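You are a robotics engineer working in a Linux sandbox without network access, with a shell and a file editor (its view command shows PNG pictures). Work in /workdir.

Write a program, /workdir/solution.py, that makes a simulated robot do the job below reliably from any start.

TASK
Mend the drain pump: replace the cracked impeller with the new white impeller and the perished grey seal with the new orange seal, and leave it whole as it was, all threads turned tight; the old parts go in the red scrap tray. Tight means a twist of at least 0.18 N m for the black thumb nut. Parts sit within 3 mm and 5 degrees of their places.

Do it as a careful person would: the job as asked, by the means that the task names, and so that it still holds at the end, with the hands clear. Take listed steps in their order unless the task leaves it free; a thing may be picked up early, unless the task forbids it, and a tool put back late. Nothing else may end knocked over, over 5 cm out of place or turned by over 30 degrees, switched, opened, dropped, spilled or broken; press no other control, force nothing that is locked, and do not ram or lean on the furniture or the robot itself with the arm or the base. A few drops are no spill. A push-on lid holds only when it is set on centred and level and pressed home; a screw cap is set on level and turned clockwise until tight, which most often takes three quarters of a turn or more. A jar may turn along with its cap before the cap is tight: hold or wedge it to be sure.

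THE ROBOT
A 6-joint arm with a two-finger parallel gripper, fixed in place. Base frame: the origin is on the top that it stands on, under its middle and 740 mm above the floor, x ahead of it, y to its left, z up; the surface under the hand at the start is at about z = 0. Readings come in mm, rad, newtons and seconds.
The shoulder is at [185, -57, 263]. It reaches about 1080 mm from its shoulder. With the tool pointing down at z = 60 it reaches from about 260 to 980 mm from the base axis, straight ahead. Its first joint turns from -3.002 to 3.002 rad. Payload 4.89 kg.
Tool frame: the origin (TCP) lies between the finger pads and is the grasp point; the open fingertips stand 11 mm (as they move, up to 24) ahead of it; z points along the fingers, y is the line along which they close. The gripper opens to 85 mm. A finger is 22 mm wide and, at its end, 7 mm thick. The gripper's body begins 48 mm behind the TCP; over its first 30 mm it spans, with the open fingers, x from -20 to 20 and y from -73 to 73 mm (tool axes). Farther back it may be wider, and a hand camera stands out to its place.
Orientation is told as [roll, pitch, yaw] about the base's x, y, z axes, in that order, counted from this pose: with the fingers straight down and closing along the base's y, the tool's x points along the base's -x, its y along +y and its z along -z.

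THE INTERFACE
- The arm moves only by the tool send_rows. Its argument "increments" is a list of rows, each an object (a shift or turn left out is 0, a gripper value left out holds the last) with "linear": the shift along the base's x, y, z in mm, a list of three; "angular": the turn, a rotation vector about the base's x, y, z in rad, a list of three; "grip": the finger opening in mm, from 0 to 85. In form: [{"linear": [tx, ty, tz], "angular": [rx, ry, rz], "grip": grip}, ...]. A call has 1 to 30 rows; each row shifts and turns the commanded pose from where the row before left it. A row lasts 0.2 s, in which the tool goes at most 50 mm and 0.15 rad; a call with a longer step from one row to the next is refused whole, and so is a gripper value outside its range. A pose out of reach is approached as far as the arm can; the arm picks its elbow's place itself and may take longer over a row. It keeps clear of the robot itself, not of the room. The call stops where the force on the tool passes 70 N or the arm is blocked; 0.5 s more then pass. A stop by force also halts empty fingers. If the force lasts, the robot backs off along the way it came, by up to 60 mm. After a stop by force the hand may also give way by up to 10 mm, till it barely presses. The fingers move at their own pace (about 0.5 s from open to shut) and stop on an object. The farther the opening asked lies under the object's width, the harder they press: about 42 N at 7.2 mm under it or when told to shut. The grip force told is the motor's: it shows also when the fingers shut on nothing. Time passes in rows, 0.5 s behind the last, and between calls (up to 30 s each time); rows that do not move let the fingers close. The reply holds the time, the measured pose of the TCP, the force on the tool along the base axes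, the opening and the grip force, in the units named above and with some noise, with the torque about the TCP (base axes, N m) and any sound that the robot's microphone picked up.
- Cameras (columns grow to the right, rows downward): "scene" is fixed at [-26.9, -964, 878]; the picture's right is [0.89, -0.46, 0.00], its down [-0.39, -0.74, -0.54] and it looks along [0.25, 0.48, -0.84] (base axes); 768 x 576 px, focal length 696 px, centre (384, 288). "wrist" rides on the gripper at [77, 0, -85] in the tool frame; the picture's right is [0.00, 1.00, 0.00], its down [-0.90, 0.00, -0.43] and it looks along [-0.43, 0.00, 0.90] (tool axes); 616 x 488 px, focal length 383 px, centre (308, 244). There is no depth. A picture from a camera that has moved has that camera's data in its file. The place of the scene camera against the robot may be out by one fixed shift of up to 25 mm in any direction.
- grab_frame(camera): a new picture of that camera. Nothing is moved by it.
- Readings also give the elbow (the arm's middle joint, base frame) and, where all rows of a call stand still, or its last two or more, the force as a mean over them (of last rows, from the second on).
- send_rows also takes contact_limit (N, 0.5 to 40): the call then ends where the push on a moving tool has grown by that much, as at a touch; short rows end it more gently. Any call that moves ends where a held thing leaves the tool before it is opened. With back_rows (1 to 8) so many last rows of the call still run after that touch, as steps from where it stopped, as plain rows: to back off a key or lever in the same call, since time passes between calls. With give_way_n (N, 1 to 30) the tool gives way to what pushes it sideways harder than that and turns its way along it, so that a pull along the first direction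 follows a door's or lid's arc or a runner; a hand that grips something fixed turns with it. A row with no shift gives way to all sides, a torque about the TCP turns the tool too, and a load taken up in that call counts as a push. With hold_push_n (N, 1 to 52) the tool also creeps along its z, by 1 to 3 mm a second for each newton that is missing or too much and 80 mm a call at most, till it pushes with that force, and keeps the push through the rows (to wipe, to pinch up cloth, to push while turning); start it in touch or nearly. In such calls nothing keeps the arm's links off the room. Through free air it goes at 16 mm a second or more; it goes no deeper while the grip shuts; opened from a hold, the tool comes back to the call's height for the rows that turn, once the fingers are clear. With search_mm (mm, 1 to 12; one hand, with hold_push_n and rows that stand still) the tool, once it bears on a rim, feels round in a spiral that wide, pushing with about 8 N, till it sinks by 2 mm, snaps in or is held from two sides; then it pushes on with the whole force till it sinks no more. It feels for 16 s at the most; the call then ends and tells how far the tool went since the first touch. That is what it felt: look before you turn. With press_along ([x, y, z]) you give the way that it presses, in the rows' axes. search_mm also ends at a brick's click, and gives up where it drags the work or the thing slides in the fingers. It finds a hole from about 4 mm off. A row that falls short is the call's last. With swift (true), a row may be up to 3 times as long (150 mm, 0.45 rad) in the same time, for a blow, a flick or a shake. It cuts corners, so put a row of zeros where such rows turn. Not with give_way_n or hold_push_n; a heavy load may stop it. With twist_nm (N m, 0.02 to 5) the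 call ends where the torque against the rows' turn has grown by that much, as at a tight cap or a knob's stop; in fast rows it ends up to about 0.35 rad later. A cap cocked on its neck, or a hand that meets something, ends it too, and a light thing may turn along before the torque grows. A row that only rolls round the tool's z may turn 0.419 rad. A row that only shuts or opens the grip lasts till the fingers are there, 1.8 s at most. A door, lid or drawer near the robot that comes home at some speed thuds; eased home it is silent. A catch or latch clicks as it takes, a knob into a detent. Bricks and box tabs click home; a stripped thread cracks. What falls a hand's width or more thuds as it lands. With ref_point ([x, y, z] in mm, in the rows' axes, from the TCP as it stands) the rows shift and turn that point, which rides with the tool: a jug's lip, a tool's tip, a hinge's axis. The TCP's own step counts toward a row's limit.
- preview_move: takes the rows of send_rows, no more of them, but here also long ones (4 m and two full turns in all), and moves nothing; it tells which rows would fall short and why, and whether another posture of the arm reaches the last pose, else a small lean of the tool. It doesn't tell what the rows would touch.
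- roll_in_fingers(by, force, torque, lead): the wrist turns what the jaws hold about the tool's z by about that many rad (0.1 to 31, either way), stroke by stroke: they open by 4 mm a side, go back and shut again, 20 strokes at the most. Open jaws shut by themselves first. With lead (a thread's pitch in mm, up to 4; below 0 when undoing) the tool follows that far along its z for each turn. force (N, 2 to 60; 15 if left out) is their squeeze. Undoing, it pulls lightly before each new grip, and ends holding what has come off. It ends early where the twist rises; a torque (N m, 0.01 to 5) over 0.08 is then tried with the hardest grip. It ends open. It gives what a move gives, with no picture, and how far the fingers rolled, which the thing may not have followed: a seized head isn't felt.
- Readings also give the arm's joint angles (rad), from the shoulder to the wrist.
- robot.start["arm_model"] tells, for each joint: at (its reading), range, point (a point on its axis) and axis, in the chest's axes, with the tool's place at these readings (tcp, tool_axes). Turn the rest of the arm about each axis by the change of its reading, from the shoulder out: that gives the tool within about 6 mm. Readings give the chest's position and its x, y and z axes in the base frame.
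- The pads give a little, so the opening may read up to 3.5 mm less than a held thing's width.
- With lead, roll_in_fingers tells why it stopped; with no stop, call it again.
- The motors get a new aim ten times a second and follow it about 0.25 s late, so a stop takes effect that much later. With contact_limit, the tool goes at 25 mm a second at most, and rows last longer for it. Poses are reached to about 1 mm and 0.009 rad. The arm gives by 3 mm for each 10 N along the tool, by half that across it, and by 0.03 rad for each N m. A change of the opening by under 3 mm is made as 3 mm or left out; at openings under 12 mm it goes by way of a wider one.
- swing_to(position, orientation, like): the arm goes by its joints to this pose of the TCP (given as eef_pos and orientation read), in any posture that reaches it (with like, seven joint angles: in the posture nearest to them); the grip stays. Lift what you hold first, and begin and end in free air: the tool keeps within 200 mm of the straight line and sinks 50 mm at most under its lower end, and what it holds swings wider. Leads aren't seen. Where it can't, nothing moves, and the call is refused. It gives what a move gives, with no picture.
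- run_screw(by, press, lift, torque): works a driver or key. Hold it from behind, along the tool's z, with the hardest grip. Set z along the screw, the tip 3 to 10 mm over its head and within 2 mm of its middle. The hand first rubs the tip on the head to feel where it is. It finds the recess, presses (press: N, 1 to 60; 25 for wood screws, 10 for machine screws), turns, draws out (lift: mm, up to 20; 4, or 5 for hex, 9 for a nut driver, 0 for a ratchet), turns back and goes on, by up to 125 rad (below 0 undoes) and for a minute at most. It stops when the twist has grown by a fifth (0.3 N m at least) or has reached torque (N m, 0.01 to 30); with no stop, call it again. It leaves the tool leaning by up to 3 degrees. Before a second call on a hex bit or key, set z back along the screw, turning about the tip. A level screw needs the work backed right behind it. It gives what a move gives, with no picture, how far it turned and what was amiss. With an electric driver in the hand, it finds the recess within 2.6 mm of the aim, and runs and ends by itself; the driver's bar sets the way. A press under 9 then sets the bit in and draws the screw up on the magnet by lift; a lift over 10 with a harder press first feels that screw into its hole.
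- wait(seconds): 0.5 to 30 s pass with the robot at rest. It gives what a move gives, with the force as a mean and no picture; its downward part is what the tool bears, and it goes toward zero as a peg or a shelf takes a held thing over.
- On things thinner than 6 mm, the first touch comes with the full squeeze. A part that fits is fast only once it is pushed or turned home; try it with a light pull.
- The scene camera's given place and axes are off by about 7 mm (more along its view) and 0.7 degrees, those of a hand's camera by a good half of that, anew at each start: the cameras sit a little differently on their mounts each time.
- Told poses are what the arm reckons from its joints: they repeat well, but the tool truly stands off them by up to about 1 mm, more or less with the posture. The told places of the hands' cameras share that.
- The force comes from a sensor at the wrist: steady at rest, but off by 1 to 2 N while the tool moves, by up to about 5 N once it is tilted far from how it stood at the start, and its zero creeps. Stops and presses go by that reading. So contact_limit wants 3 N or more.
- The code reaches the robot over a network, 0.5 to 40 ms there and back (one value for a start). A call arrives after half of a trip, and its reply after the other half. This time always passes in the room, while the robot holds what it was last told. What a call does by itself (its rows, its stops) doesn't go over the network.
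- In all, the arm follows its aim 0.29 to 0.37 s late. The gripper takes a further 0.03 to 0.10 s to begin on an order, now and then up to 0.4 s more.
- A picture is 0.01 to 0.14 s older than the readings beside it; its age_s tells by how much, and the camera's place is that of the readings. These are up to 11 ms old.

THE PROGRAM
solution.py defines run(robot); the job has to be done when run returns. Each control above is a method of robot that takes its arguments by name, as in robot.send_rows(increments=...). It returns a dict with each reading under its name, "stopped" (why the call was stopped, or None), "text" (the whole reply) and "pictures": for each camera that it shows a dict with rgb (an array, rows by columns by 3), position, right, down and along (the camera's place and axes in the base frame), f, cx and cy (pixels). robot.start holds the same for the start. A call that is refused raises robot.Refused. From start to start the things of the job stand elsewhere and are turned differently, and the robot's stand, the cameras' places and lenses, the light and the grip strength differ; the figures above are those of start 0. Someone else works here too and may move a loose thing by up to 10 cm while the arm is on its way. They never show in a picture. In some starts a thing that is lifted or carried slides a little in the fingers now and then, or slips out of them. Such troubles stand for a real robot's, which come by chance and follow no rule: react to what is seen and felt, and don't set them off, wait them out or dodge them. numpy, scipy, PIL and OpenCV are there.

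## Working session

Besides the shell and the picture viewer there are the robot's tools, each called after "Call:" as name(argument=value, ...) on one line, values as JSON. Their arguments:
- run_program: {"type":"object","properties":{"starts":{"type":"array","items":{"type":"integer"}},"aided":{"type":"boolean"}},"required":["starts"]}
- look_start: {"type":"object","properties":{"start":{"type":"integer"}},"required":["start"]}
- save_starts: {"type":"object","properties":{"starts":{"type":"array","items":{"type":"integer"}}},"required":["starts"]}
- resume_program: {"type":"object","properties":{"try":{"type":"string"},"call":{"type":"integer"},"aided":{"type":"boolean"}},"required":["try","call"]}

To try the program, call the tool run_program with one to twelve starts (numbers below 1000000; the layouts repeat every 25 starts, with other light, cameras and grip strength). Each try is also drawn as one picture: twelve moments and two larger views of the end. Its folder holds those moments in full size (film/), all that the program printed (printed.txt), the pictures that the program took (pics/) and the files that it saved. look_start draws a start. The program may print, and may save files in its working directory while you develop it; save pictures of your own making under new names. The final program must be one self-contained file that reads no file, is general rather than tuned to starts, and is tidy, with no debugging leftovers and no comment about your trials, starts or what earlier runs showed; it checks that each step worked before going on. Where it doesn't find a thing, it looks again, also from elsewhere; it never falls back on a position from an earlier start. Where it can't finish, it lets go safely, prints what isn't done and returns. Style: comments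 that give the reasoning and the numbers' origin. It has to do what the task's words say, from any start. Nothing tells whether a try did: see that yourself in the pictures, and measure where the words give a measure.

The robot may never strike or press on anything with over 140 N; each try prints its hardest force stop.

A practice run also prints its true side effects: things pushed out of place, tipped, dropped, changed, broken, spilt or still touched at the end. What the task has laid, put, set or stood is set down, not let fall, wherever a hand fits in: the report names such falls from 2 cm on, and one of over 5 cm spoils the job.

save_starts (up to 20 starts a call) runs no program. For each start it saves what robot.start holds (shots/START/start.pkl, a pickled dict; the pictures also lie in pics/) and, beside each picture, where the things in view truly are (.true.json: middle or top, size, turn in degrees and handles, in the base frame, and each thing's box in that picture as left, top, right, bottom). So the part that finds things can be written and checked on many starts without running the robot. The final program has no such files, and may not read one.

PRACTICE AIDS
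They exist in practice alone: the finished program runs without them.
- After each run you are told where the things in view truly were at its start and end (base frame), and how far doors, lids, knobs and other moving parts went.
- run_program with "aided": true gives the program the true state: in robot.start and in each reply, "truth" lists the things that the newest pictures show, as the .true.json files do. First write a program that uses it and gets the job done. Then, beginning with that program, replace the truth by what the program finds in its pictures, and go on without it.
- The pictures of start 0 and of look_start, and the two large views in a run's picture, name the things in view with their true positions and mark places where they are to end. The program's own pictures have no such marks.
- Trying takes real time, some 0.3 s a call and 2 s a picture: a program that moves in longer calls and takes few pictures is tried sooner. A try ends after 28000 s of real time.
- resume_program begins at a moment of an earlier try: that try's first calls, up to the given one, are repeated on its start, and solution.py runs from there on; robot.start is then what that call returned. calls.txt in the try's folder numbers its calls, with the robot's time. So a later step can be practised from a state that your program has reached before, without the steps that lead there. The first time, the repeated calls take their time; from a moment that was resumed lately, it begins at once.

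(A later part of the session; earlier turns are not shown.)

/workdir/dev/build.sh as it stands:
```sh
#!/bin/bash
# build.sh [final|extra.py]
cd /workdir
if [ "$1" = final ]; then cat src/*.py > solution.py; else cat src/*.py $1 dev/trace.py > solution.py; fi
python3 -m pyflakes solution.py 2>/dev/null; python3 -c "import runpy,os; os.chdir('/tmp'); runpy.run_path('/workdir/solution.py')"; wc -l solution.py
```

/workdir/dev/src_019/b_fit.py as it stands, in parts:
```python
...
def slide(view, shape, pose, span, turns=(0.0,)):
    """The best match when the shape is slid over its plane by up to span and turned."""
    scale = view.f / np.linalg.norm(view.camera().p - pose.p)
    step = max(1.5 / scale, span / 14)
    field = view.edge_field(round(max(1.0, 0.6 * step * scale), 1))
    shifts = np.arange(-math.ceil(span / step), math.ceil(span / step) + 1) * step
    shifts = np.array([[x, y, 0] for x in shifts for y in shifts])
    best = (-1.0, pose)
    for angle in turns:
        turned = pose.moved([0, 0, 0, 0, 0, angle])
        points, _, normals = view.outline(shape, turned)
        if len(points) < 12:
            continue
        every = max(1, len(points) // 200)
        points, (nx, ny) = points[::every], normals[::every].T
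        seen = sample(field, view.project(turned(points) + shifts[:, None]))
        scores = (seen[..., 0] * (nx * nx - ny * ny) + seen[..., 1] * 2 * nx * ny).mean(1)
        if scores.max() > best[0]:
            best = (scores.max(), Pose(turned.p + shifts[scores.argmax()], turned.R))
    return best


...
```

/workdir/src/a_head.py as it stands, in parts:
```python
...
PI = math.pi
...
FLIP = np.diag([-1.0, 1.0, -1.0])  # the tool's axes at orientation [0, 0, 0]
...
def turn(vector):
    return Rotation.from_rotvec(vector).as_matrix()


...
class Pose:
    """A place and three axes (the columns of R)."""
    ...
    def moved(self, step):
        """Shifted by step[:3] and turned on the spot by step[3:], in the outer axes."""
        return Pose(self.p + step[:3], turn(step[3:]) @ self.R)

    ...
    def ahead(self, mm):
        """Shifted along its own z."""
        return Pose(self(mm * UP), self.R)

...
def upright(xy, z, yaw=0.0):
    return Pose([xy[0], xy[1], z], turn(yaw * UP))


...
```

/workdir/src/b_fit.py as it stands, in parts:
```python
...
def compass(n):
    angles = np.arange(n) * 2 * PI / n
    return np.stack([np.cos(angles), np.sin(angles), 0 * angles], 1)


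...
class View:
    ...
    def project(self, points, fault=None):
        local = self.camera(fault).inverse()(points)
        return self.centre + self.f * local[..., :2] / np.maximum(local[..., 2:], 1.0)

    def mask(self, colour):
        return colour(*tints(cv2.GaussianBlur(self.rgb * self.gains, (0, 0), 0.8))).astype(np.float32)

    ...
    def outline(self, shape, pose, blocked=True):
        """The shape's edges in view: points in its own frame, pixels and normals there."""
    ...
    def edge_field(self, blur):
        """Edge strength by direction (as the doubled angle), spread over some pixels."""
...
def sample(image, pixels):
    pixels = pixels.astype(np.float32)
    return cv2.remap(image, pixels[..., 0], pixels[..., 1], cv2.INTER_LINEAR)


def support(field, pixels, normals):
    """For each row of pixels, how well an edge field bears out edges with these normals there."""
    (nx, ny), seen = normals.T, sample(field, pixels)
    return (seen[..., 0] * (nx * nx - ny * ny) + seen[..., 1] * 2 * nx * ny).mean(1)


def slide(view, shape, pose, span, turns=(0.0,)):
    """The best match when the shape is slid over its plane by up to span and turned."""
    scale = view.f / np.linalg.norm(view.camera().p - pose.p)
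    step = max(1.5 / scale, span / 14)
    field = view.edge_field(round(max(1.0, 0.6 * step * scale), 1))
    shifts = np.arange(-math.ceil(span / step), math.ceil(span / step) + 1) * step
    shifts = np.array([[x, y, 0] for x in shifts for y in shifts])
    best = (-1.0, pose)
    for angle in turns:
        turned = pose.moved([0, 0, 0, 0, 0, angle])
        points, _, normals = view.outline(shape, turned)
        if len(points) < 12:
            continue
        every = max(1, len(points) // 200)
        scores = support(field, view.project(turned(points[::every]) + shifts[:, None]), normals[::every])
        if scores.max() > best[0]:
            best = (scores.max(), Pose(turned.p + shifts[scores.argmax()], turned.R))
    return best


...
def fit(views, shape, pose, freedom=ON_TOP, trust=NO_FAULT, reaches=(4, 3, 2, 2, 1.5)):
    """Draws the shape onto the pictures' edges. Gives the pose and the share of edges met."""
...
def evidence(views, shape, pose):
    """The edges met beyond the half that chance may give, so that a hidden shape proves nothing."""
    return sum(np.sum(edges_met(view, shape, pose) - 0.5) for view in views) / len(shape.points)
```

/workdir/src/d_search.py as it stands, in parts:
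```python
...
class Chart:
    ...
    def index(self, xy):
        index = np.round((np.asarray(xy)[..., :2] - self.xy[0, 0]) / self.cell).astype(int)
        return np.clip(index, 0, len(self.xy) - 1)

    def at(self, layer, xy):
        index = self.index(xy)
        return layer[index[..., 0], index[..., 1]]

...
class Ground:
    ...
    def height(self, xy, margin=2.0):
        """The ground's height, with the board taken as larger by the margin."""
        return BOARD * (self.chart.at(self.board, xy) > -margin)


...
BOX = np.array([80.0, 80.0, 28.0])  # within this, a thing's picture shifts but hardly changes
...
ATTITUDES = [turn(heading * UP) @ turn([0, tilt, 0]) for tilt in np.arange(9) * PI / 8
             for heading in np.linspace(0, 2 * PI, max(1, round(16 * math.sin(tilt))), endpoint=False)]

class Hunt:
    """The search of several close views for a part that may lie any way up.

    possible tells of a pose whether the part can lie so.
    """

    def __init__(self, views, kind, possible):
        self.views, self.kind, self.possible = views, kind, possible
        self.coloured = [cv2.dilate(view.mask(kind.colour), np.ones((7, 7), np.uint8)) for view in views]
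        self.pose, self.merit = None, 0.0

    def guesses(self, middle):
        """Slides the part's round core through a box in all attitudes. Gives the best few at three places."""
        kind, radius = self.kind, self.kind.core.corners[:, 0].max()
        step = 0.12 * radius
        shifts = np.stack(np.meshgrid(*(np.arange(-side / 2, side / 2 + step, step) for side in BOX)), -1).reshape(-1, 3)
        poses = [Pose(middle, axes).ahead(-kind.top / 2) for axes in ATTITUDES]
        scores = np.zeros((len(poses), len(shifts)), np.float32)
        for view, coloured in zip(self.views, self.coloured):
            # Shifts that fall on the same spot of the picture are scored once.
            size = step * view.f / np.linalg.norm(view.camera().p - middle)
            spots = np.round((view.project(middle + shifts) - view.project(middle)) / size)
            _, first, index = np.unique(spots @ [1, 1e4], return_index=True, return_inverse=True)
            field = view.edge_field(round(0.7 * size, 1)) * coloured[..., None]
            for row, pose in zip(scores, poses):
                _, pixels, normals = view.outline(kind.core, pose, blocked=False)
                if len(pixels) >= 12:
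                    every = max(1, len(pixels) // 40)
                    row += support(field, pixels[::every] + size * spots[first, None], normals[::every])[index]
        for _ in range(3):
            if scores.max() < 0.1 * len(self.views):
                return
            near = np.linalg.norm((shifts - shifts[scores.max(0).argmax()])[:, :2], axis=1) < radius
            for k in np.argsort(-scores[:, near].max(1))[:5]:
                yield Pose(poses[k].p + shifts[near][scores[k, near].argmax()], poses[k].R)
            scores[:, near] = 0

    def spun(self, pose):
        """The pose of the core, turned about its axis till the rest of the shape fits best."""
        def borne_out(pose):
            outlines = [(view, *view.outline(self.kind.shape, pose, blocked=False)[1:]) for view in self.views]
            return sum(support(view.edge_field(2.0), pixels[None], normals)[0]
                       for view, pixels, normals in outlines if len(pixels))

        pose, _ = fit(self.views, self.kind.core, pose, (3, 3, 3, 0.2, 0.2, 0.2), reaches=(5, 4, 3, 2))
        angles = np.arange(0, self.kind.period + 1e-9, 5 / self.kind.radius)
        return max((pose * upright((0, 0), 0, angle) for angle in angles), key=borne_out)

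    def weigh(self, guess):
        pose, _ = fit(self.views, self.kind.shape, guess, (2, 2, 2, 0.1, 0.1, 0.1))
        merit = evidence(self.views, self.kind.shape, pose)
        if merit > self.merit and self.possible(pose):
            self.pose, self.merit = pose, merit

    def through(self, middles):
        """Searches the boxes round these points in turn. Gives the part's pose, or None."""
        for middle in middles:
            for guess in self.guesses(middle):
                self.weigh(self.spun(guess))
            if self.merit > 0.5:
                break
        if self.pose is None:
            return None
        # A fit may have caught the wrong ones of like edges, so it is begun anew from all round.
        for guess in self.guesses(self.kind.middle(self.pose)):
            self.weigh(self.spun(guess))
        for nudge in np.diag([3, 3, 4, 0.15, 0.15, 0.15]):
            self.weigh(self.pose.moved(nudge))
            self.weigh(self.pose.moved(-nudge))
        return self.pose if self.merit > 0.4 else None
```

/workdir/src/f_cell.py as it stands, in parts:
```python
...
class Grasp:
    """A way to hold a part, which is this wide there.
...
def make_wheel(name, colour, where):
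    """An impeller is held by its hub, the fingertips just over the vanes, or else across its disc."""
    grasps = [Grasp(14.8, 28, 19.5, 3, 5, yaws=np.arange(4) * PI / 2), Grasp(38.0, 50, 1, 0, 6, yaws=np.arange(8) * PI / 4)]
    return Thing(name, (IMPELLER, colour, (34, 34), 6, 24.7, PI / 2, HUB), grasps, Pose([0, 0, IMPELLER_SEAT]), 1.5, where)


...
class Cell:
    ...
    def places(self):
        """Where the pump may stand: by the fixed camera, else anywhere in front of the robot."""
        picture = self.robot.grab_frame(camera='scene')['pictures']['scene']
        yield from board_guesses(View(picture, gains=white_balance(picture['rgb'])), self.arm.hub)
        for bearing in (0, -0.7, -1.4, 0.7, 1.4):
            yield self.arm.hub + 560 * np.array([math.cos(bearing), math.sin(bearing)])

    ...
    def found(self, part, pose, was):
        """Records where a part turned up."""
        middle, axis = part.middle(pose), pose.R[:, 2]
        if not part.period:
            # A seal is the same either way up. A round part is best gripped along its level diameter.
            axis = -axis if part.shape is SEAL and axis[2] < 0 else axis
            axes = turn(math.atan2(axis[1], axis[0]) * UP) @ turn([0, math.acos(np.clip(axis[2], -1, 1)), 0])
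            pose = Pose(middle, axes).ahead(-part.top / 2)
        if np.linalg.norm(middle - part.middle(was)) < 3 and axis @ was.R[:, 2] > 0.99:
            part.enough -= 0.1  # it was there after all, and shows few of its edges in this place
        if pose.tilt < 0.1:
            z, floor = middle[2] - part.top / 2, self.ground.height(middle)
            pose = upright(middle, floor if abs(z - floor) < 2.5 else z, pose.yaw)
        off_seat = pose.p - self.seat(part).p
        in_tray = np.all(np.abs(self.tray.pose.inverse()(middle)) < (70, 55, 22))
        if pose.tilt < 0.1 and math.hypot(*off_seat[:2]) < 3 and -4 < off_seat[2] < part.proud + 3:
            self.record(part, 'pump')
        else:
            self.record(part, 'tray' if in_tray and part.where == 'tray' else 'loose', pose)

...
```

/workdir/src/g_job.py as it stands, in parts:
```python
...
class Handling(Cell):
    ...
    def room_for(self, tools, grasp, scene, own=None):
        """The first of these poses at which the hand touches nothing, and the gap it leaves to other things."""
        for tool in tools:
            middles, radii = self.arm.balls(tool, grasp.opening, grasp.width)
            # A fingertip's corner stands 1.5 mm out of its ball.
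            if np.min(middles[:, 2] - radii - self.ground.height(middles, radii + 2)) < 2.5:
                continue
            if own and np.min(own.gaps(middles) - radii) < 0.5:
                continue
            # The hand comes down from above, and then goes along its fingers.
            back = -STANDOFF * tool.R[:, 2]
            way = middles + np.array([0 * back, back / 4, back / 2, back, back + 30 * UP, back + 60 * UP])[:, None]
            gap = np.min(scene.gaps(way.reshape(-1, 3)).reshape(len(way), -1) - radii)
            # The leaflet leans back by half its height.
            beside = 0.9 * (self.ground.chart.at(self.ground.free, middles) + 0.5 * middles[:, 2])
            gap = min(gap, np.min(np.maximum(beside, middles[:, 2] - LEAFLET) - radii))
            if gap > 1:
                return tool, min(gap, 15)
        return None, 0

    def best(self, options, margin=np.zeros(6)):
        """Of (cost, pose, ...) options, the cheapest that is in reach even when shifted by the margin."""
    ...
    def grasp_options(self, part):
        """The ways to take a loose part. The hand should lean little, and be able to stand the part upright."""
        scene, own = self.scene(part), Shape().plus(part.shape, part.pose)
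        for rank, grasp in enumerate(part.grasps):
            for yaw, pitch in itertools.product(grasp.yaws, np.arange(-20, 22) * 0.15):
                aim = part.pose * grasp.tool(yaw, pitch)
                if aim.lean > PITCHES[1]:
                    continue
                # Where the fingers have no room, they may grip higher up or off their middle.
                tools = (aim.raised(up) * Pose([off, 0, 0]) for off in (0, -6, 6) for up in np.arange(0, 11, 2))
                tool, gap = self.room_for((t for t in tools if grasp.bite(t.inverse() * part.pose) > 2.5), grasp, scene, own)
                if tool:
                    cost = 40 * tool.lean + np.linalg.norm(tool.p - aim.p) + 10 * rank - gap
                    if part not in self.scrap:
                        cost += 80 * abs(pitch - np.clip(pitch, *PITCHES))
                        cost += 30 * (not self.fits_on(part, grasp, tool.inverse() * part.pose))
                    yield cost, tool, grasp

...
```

```bash
cd /workdir; python3 - <<'EOF'
def sub(path, old, new, count=1):
    s = open(path).read(); assert s.count(old) >= 1, (path, old); open(path, 'w').write(s.replace(old, new, count))
d = 'src/d_search.py'
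s = open(d).read()
s = s[:s.index('class Hunt:')] + '''class Hunt:
    """The search of several close views for a part that may lie any way up.

    possible tells of a pose whether the part can lie so.
    """

    def __init__(self, views, kind, possible):
        self.views, self.kind, self.possible = views, kind, possible
        self.radius = kind.core.corners[:, 0].max()
        self.step = 0.12 * self.radius  # in mm, and about as many pixels
        self.edges = [self.edge_maps(view) for view in views]
        self.pose, self.merit = None, 0.0

    def edge_maps(self, view):
        """For twelve directions, one map under another: how near an edge of the part's colour runs that way."""
        coloured = cv2.dilate(view.mask(self.kind.colour), np.ones((7, 7), np.uint8))
        brush = cv2.getStructuringElement(cv2.MORPH_ELLIPSE, (round(1.8 * self.step) | 1,) * 2)
        maps = (np.maximum(0, view.edge_field(0.1) @ way[:2]) ** 2 * coloured for way in compass(12).astype(np.float32))
        return np.vstack([cv2.GaussianBlur(cv2.dilate(m, brush), (0, 0), 0.45 * self.step) for m in maps])

    def scores(self, shape, pose, spots):
        """For each view, how well its maps bear out the shape when it is slid by each of the spots."""
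        for view, edges, slid in zip(self.views, self.edges, spots):
            _, pixels, normals = view.outline(shape, pose, blocked=False)
            ways = np.round(np.arctan2(normals[:, 1], normals[:, 0]) * 12 / PI) % 12
            pixels = (pixels + np.outer(ways, [0, len(view.rgb)]))[::len(pixels) // 60 + 1]
            yield sample(edges, pixels + slid[:, None]).mean(1) if len(pixels) >= 12 else np.zeros(len(slid))

    def guesses(self, middle):
        """Slides the part's round core through a box in all attitudes. Gives the best few at two places."""
        sides = (np.arange(-side / 2, side / 2 + self.step, self.step) for side in BOX)
        shifts = np.stack(np.meshgrid(*sides), -1).reshape(-1, 3)
        # Shifts that fall on the same spot of a picture are scored once.
        spots, indices = zip(*(np.unique(np.round((view.project(middle + shifts) - view.project(middle)) / self.step) * self.step,
                                         axis=0, return_inverse=True) for view in self.views))
        poses = [Pose(middle, axes).ahead(-self.kind.top / 2) for axes in ATTITUDES]
        scores = np.array([sum(seen[index.ravel()] for seen, index in zip(self.scores(self.kind.core, pose, spots), indices))
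                           for pose in poses]) / len(self.views)
        for _ in range(2):
            if scores.max() < 0.38:
                return
            near = np.linalg.norm((shifts - shifts[scores.max(0).argmax()])[:, :2], axis=1) < 1.5 * self.radius
            for k in np.argsort(-scores[:, near].max(1))[:5]:
                yield Pose(poses[k].p + shifts[near][scores[k, near].argmax()], poses[k].R)
            scores[:, near] = 0

    def spun(self, guess):
        """The core's pose from a guess, turned about its axis till the rest of the shape fits best."""
        pose, _ = fit(self.views, self.kind.core, guess, (3, 3, 3, 0.2, 0.2, 0.2), reaches=(5, 4, 3, 2))
        poses = (pose * upright((0, 0), 0, angle) for angle in np.arange(0, self.kind.period + 1e-9, 4 / self.kind.radius))
        return max(poses, key=lambda p: sum(self.scores(self.kind.shape, p, np.zeros((len(self.views), 1, 2))))[0])

    def weigh(self, guess):
        pose, _ = fit(self.views, self.kind.shape, guess, (2, 2, 2, 0.1, 0.1, 0.1))
        merit = evidence(self.views, self.kind.shape, pose)
        if merit > self.merit and self.possible(pose):
            self.pose, self.merit = pose, merit

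    def through(self, middles):
        """Searches the boxes round these points in turn. Gives the part's pose, or None.

        The evidence for a part comes to 0.55 and more; clutter gives 0.35 at the most.
        """
        for middle in middles:
            for guess in self.guesses(middle):
                self.weigh(self.spun(guess))
            if self.merit > 0.5:
                break
        if self.pose is None:
            return None
        # A fit may have caught the wrong ones of like edges, so it is begun anew from all round.
        for guess in self.guesses(self.kind.middle(self.pose)):
            self.weigh(self.spun(guess))
        self.weigh(self.pose * upright((0, 0), 0, PI))
        self.weigh(self.pose.ahead(self.kind.top) * Pose([0, 0, 0], FLIP))
        for nudge in np.diag([3, 3, 4, 0.15, 0.15, 0.15]):
            self.weigh(self.pose.moved(nudge))
            self.weigh(self.pose.moved(-nudge))
        return self.pose if self.merit > 0.42 else None
'''
open(d, 'w').write(s)
b = 'src/b_fit.py'
sub(b, '''def support(field, pixels, normals):
    """For each row of pixels, how well an edge field bears out edges with these normals there."""
    (nx, ny), seen = normals.T, sample(field, pixels)
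    return (seen[..., 0] * (nx * nx - ny * ny) + seen[..., 1] * 2 * nx * ny).mean(1)


''', '')
sub(b, '''        scores = support(field, view.project(turned(points[::every]) + shifts[:, None]), normals[::every])
''', '''        points, (nx, ny) = points[::every], normals[::every].T
        seen = sample(field, view.project(turned(points) + shifts[:, None]))
        scores = (seen[..., 0] * (nx * nx - ny * ny) + seen[..., 1] * 2 * nx * ny).mean(1)
''')
g = 'src/g_job.py'
sub(g, 'self.ground.height(middles, radii + 2)', 'self.ground.height(middles, radii - 2)')
sub(g, '''            # The leaflet leans back by half its height.
            beside = 0.9 * (self.ground.chart.at(self.ground.free, middles) + 0.5 * middles[:, 2])''', '''            # The leaflet leans back by half its height; the chart has its foot up to two cells too near.
            beside = 0.9 * (self.ground.chart.at(self.ground.free, middles) + 8 + 0.5 * middles[:, 2])''')
EOF
export OMP_NUM_THREADS=1 OPENBLAS_NUM_THREADS=1; (timeout 570 python3 dev/t13.py 'range(0,31)' > /tmp/o1 2>&1 &  timeout 570 python3 dev/t13.py 'range(31,62)' > /tmp/o2 2>&1; wait); cat /tmp/o1 /tmp/o2 | sed -E 's/\[[-0-9., ]+\] ([0-9]+ [0-9]+s)/\1/' | cut -c1-125
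```

```text
0 first thumb nut 90 5s merit 0.57 [ 0.4  0.6 -0.7] dt 3 OK 0 opts 0.1s NO GRASP
1 second thumb nut 50 42s merit 0.81 [-0.1  0.3 -0.2] dt 1 OK 20 opts 0.3s cost 27 lean 0.73 w 26
2 chamber 9 8s merit 1.30 [-0.1  0.6  0.1] dt 0 OK 246 opts 0.4s cost -12 lean 0.07 w 31
3 cracked impeller 0 4s merit 1.33 [0.5 0.2 0.4] dt 0 OK 44 opts 0.2s cost -15 lean 0.00 w 15
4 perished seal 141 6s merit 1.31 [ 0.8 -0.1  0.1] dt 0 OK 93 opts 0.2s cost -2 lean 0.07 w 7
5 new seal 159 9s merit 1.14 [ 0.1 -0.2  0.7] dt 1 OK 82 opts 0.3s cost 1 lean 0.23 w 7
6 new impeller 121 13s merit 0.92 [ 0.5  0.8 -0.2] dt 1 OK 27 opts 0.2s cost 94 lean 0.92 w 38
7 first thumb nut 0 4s merit 0.91 [-0.   0.2  0.6] dt 4 OK 21 opts 0.7s cost -1 lean 0.00 w 26
8 second thumb nut 0 4s merit 0.90 [-0.1 -0.   0.7] dt 2 OK 90 opts 0.4s cost -15 lean 0.00 w 26
9 chamber 0 9s merit 1.20 [-0.2 -0.   0.4] dt 0 OK 232 opts 0.4s cost -15 lean 0.00 w 31
10 cracked impeller 0 4s merit 1.05 [0.7 0.6 1.1] dt 0 OK 6 opts 0.4s cost 33 lean 0.60 w 15
11 perished seal 0 4s merit 1.25 [-0.1  0.7  0.4] dt 1 OK 97 opts 0.2s cost -15 lean 0.00 w 7
12 new seal 147 15s merit 1.30 [-0.1 -0.   0.3] dt 1 OK 103 opts 0.2s cost 7 lean 0.41 w 7
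13 new impeller 0 3s merit 1.27 [-0.  -0.3  1.7] dt 1 OK 48 opts 0.2s cost -15 lean 0.00 w 15
14 first thumb nut 180 16s merit 0.92 [0.3 0.6 1.6] dt 0 OK 66 opts 0.4s cost 158 lean 0.90 w 26
15 second thumb nut 90 48s merit 0.61 [0.3 0.  0.2] dt 2 OK 49 opts 0.1s cost 38 lean 0.56 w 26
16 chamber 0 6s merit 1.34 [-0.3  0.4 -0.2] dt 0 OK 228 opts 0.4s cost -15 lean 0.00 w 31
17 cracked impeller 0 4s merit 1.30 [ 0.2  0.8 -0.1] dt 0 OK 42 opts 0.2s cost -15 lean 0.00 w 15
18 perished seal 158 25s merit 1.40 [-0.3  0.2 -0.7] dt 1 OK 93 opts 0.2s cost -1 lean 0.18 w 7
19 new seal 0 17s merit 1.35 [ 0.5 -0.2  0.1] dt 0 OK 67 opts 0.3s cost -15 lean 0.00 w 7
20 new impeller 0 4s merit 1.27 [ 0.3 -0.1  0.8] dt 0 OK 43 opts 0.2s cost -12 lean 0.00 w 15
21 first thumb nut 0 4s merit 0.91 [ 0.5  0.4 -0.1] dt 1 OK 127 opts 0.2s cost -15 lean 0.00 w 26
22 second thumb nut 0 4s merit 0.91 [ 1.1  0.6 -0.2] dt 1 OK 59 opts 0.6s cost -15 lean 0.00 w 26
23 chamber 0 10s merit 1.15 [ 0.6  0.2 -0.3] dt 0 OK 233 opts 0.4s cost -15 lean 0.00 w 31
24 cracked impeller 0 4s merit 1.45 [ 1.2  0.9 -0.3] dt 0 OK 45 opts 0.2s cost -15 lean 0.00 w 15
25 perished seal 0 4s merit 1.35 [ 0.1  0.7 -0. ] dt 0 OK 141 opts 0.1s cost -15 lean 0.00 w 7
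26 new seal 0 4s merit 1.38 [0.5 0.2 0.7] dt 1 OK 134 opts 0.1s cost -15 lean 0.00 w 7
27 new impeller 0 4s merit 1.36 [0.6 0.2 0.5] dt 1 OK 49 opts 0.2s cost -15 lean 0.00 w 15
28 first thumb nut 90 16s merit 0.69 [ 0.1  0.1 -1.2] dt 3 OK 25 opts 0.1s cost 34 lean 0.47 w 26
29 second thumb nut [-680.0, -431.0, -726.0] nothing
30 chamber [203.0, -515.0, 43.0] nothing
31 cracked impeller 0 5s merit 1.34 [-0.3 -0.7  0.7] dt 0 OK 46 opts 0.2s cost -10 lean 0.00 w 15
32 perished seal [0, 0, -700] nothing
33 new seal 0 9s merit 1.25 [ 0.3 -0.8  0.6] dt 1 OK 83 opts 0.2s cost -15 lean 0.00 w 7
34 first thumb nut 0 5s merit 0.67 [-0.6  0.3 -0.1] dt 8 XXXX 19 opts 0.7s cost 42 lean 0.20 w 26
35 second thumb nut 0 5s merit 0.90 [0.6 0.2 0.2] dt 1 OK 61 opts 0.6s cost -13 lean 0.00 w 26
36 chamber 0 7s merit 1.41 [ 0.2 -0.1 -0.3] dt 0 OK 233 opts 0.4s cost -15 lean 0.00 w 31
37 cracked impeller 127 69s merit 0.67 [ 0.5  0.7 -0.3] dt 0 OK 2 opts 0.2s cost 19 lean 0.15 w 38
38 perished seal 0 4s merit 1.34 [0.8 0.6 1.1] dt 0 OK 109 opts 0.2s cost -15 lean 0.00 w 7
39 new seal 0 4s merit 1.39 [ 0.8  0.4 -0.3] dt 0 OK 112 opts 0.2s cost -15 lean 0.00 w 7
40 new impeller 0 3s merit 1.40 [0.8 0.4 0.5] dt 0 OK 46 opts 0.2s cost -15 lean 0.00 w 15
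41 first thumb nut 90 4s merit 0.77 [ 0.3  0.6 -1.4] dt 3 OK 23 opts 0.1s cost 34 lean 0.46 w 26
42 second thumb nut 0 4s merit 0.90 [ 0.5 -0.2 -0.1] dt 0 OK 109 opts 0.3s cost -15 lean 0.00 w 26
43 chamber 56 8s merit 1.01 [ 0.4 -0.  -0.5] dt 0 OK 184 opts 0.4s cost 20 lean 0.88 w 31
44 cracked impeller 0 4s merit 1.31 [0.2 0.3 0. ] dt 0 OK 41 opts 0.2s cost -15 lean 0.00 w 15
45 perished seal 180 19s merit 1.17 [0.5 0.2 0.8] dt 0 OK 64 opts 0.3s cost -15 lean 0.00 w 7
46 new seal 0 4s merit 1.39 [ 0.2 -0.2  0.7] dt 0 OK 135 opts 0.1s cost -15 lean 0.00 w 7
47 new impeller 0 4s merit 1.15 [0.6 0.2 0.5] dt 0 OK 30 opts 0.3s cost -10 lean 0.00 w 15
48 first thumb nut 180 30s merit 0.81 [-0.6  0.4  0.1] dt 1 OK 25 opts 0.4s cost 163 lean 0.88 w 26
49 second thumb nut 180 55s merit 1.03 [ 0.5 -0.1  0.4] dt 0 OK 16 opts 0.4s cost 191 lean 0.29 w 26
50 chamber 136 31s merit 0.13 [182.4 228.8 118.7] dt 75 none 
51 cracked impeller 0 4s merit 1.31 [-0.1 -0.4  0.4] dt 0 OK 45 opts 0.2s cost -15 lean 0.00 w 15
52 perished seal 160 15s merit 1.20 [ 0.6 -0.4 -0.7] dt 1 OK 111 opts 0.2s cost -9 lean 0.04 w 7
53 new seal 0 4s merit 1.39 [-0.2 -0.  -0. ] dt 1 OK 110 opts 0.2s cost -15 lean 0.00 w 7
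54 new impeller 121 3s merit 0.90 [0.1 0.2 0.2] dt 1 OK 26 opts 0.2s cost 93 lean 0.78 w 38
55 first thumb nut 0 4s merit 0.90 [-0.9 -1.   0.3] dt 4 OK 130 opts 0.2s cost -15 lean 0.00 w 26
56 second thumb nut 180 16s merit 1.38 [-0.6  0.1  0.6] dt 1 OK 76 opts 0.3s cost 168 lean 0.74 w 26
57 chamber 0 7s merit 1.26 [-0.6 -0.3  0. ] dt 0 OK 233 opts 0.4s cost -15 lean 0.00 w 31
58 cracked impeller 0 4s merit 1.29 [-0.1 -0.1  0.3] dt 0 OK 50 opts 0.2s cost -15 lean 0.00 w 15
59 perished seal 0 35s merit 1.33 [-0.7 -0.6  0.4] dt 0 OK 63 opts 0.3s cost -15 lean 0.00 w 7
60 new seal 90 45s merit 0.06 [1495.4 -338.2  761.1] dt 3 none 
61 new impeller 121 27s merit 0.60 [-0.4  0.2  0. ] dt 0 OK 22 opts 0.2s cost 98 lean 0.32 w 38
```

```bash
cd /workdir; python3 - <<'EOF'
def sub(path, old, new, count=1):
    s = open(path).read(); assert s.count(old) >= 1, (path, old); open(path, 'w').write(s.replace(old, new, count))
f = 'src/f_cell.py'
sub(f, '''        if pose.tilt < 0.1:
''', '''        stands = pose.tilt * part.radius < 2.5  # as near as the pictures tell
        if stands:
''')
sub(f, 'if pose.tilt < 0.1 and math.hypot', 'if stands and math.hypot')
sub(f, 'Grasp(14.8, 28,', 'Grasp(14.8, 26,')
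g = 'src/g_job.py'
sub(g, 'for off in (0, -6, 6) for up in np.arange(0, 11, 2))', 'for off in (0, -6, 6) for up in np.arange(0, 11, 1.5))')
sub(g, 'part.pose) > 2.5), grasp', 'part.pose) > 1.5), grasp')
EOF
dev/build.sh
```

```text
1803 solution.py
```

Call:
run_program(starts=[13,16], aided=true)

```text
start 13: the program ran to its end; ended at 874 s after 547 calls; force stops 0; side effects: none; picture: runs/021_start13/film.png
truly, at the start (base frame, mm): pump motor middle [279.0, -423.0, 70.0], turned -113.0 degrees; new orange seal middle [371.0, -241.0, 15.0], turned 9.0 degrees; grey pump chamber middle [266.0, -418.0, 110.0], turned -113.0 degrees; new white impeller middle [133.0, -392.0, 21.0], turned -17.0 degrees; black thumb nut middle [300.0, -374.0, 126.0], turned -113.0 degrees; black thumb nut middle [257.0, -473.0, 126.0], turned -113.0 degrees; tray top [226.0, -691.0, 13.0], turned -88.0 degrees; pump repair board middle [270.0, -479.0, 5.0], turned -88.0 degrees
truly, at the end (base frame, mm): pump motor middle [279.0, -423.0, 70.0], turned -113.0 degrees; grey pump chamber middle [266.0, -418.0, 110.0], turned -113.0 degrees; new white impeller middle [279.0, -423.0, 100.0], turned -24.0 degrees; black thumb nut middle [300.0, -373.0, 126.0], turned -129.0 degrees; black thumb nut middle [257.0, -472.0, 126.0], turned 7.0 degrees; cracked impeller middle [229.0, -729.0, 25.0], turned -90.0 degrees; perished grey seal middle [225.0, -663.0, 19.0], turned -121.0 degrees; tray top [227.0, -690.0, 13.0], turned -88.0 degrees; pump repair board middle [270.0, -479.0, 5.0], turned -88.0 degrees; drain pump leaflet middle [547.0, -375.0, 133.0], turned -86.0 degrees; red scrap tray middle [227.0, -690.0, 23.0], turned -88.0 degrees
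The pump is mended.
t 874 wall 2683 cpu 12 calls 547

start 16: the program ran to its end; ended at 898 s after 555 calls; force stops 0; side effects: none; picture: runs/021_start16/film.png
truly, at the start (base frame, mm): pump motor middle [550.0, -291.0, 70.0], turned -45.0 degrees; new orange seal middle [423.0, -89.0, 15.0], turned -151.0 degrees; grey pump chamber middle [540.0, -300.0, 110.0], turned -45.0 degrees; new white impeller middle [450.0, -405.0, 21.0], turned 30.0 degrees; black thumb nut middle [511.0, -253.0, 126.0], turned -45.0 degrees; black thumb nut middle [588.0, -329.0, 126.0], turned -45.0 degrees; cracked impeller middle [550.0, -291.0, 100.0], turned -45.0 degrees; tray top [586.0, -503.0, 13.0], turned -46.0 degrees; drain pump leaflet middle [630.0, -69.0, 133.0], turned -47.0 degrees; pump repair board middle [477.0, -317.0, 5.0], turned -46.0 degrees; red scrap tray middle [586.0, -503.0, 23.0], turned -46.0 degrees
truly, at the end (base frame, mm): pump motor middle [550.0, -291.0, 70.0], turned -45.0 degrees; grey pump chamber middle [542.0, -302.0, 110.0], turned -44.0 degrees; new white impeller middle [550.0, -291.0, 100.0], turned 45.0 degrees; black thumb nut middle [512.0, -253.0, 126.0], turned 151.0 degrees; black thumb nut middle [589.0, -329.0, 126.0], turned 19.0 degrees; cracked impeller middle [613.0, -531.0, 25.0], turned -60.0 degrees; perished grey seal middle [568.0, -484.0, 19.0], turned -59.0 degrees; tray top [587.0, -504.0, 13.0], turned -46.0 degrees; pump repair board middle [477.0, -317.0, 5.0], turned -46.0 degrees; drain pump leaflet middle [630.0, -69.0, 133.0], turned -47.0 degrees; red scrap tray middle [587.0, -504.0, 23.0], turned -46.0 degrees
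The pump is mended.
t 898 wall 2697 cpu 12 calls 555
```

```bash
cd /workdir; ls; ls src dev; wc -l src/*; ls runs | tail -20; cat dev/build.sh; cat dev/brief.sh
```

```text
dev
pics
runs
shots
solution.py
src
start0
dev:
ba.py
base.py
brief.sh
build.sh
c1.py
drop_poses.pkl
drops.pkl
e1.py
e10.py
e11.py
e12.py
e2.py
e3.py
e4.py
e5.py
e6.py
e7.py
e8.py
e9.py
faults.pkl
lib.py
mont.py
show.sh
src_018
src_019
t1.py
t10.py
t11.py
t12.py
t13.py
t14.py
t2.py
t3.py
t4.py
t5.py
t6.py
t7.py
t8.py
t9.py
trace.py

src:
a_head.py
b_fit.py
c_models.py
d_search.py
e_arm.py
f_cell.py
g_job.py
   87 src/a_head.py
  293 src/b_fit.py
   60 src/c_models.py
  291 src/d_search.py
  203 src/e_arm.py
  331 src/f_cell.py
  462 src/g_job.py
 1727 total
019_start11
019_start13
019_start15
019_start2
019_start3
019_start5
019_start7
019_start8
019_start9
020_start16
020_start17
020_start18
020_start19
020_start20
020_start21
020_start22
020_start23
020_start24
021_start13
021_start16
#!/bin/bash
# build.sh [final|extra.py]
cd /workdir
if [ "$1" = final ]; then cat src/*.py > solution.py; else cat src/*.py $1 dev/trace.py > solution.py; fi
python3 -m pyflakes solution.py 2>/dev/null; python3 -c "import runpy,os; os.chdir('/tmp'); runpy.run_path('/workdir/solution.py')"; wc -l solution.py
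#!/bin/bash
# brief.sh log from to : compact view
awk -v a=${2:-0} -v b=${3:-9999} '$1>=a && $1<=b' $1 | sed -E -e 's/^ *([0-9]+) +[0-9.]+ w *[0-9]+ /\1/' -e 's/\(View\) Shape //' -e 's/the force on the tool changed by as much.*/TOUCH/' -e 's/the torque grew.*/TWIST/' -e "s/\{'contact_limit'[^}]*\}//" -e 's/, /,/g' | grep -v -E '> (check_load|follow|record|lower|ease|best|feel)|< (lower False|follow True|line_up)|picture wrist' | cut -c1-${W:-170}
```

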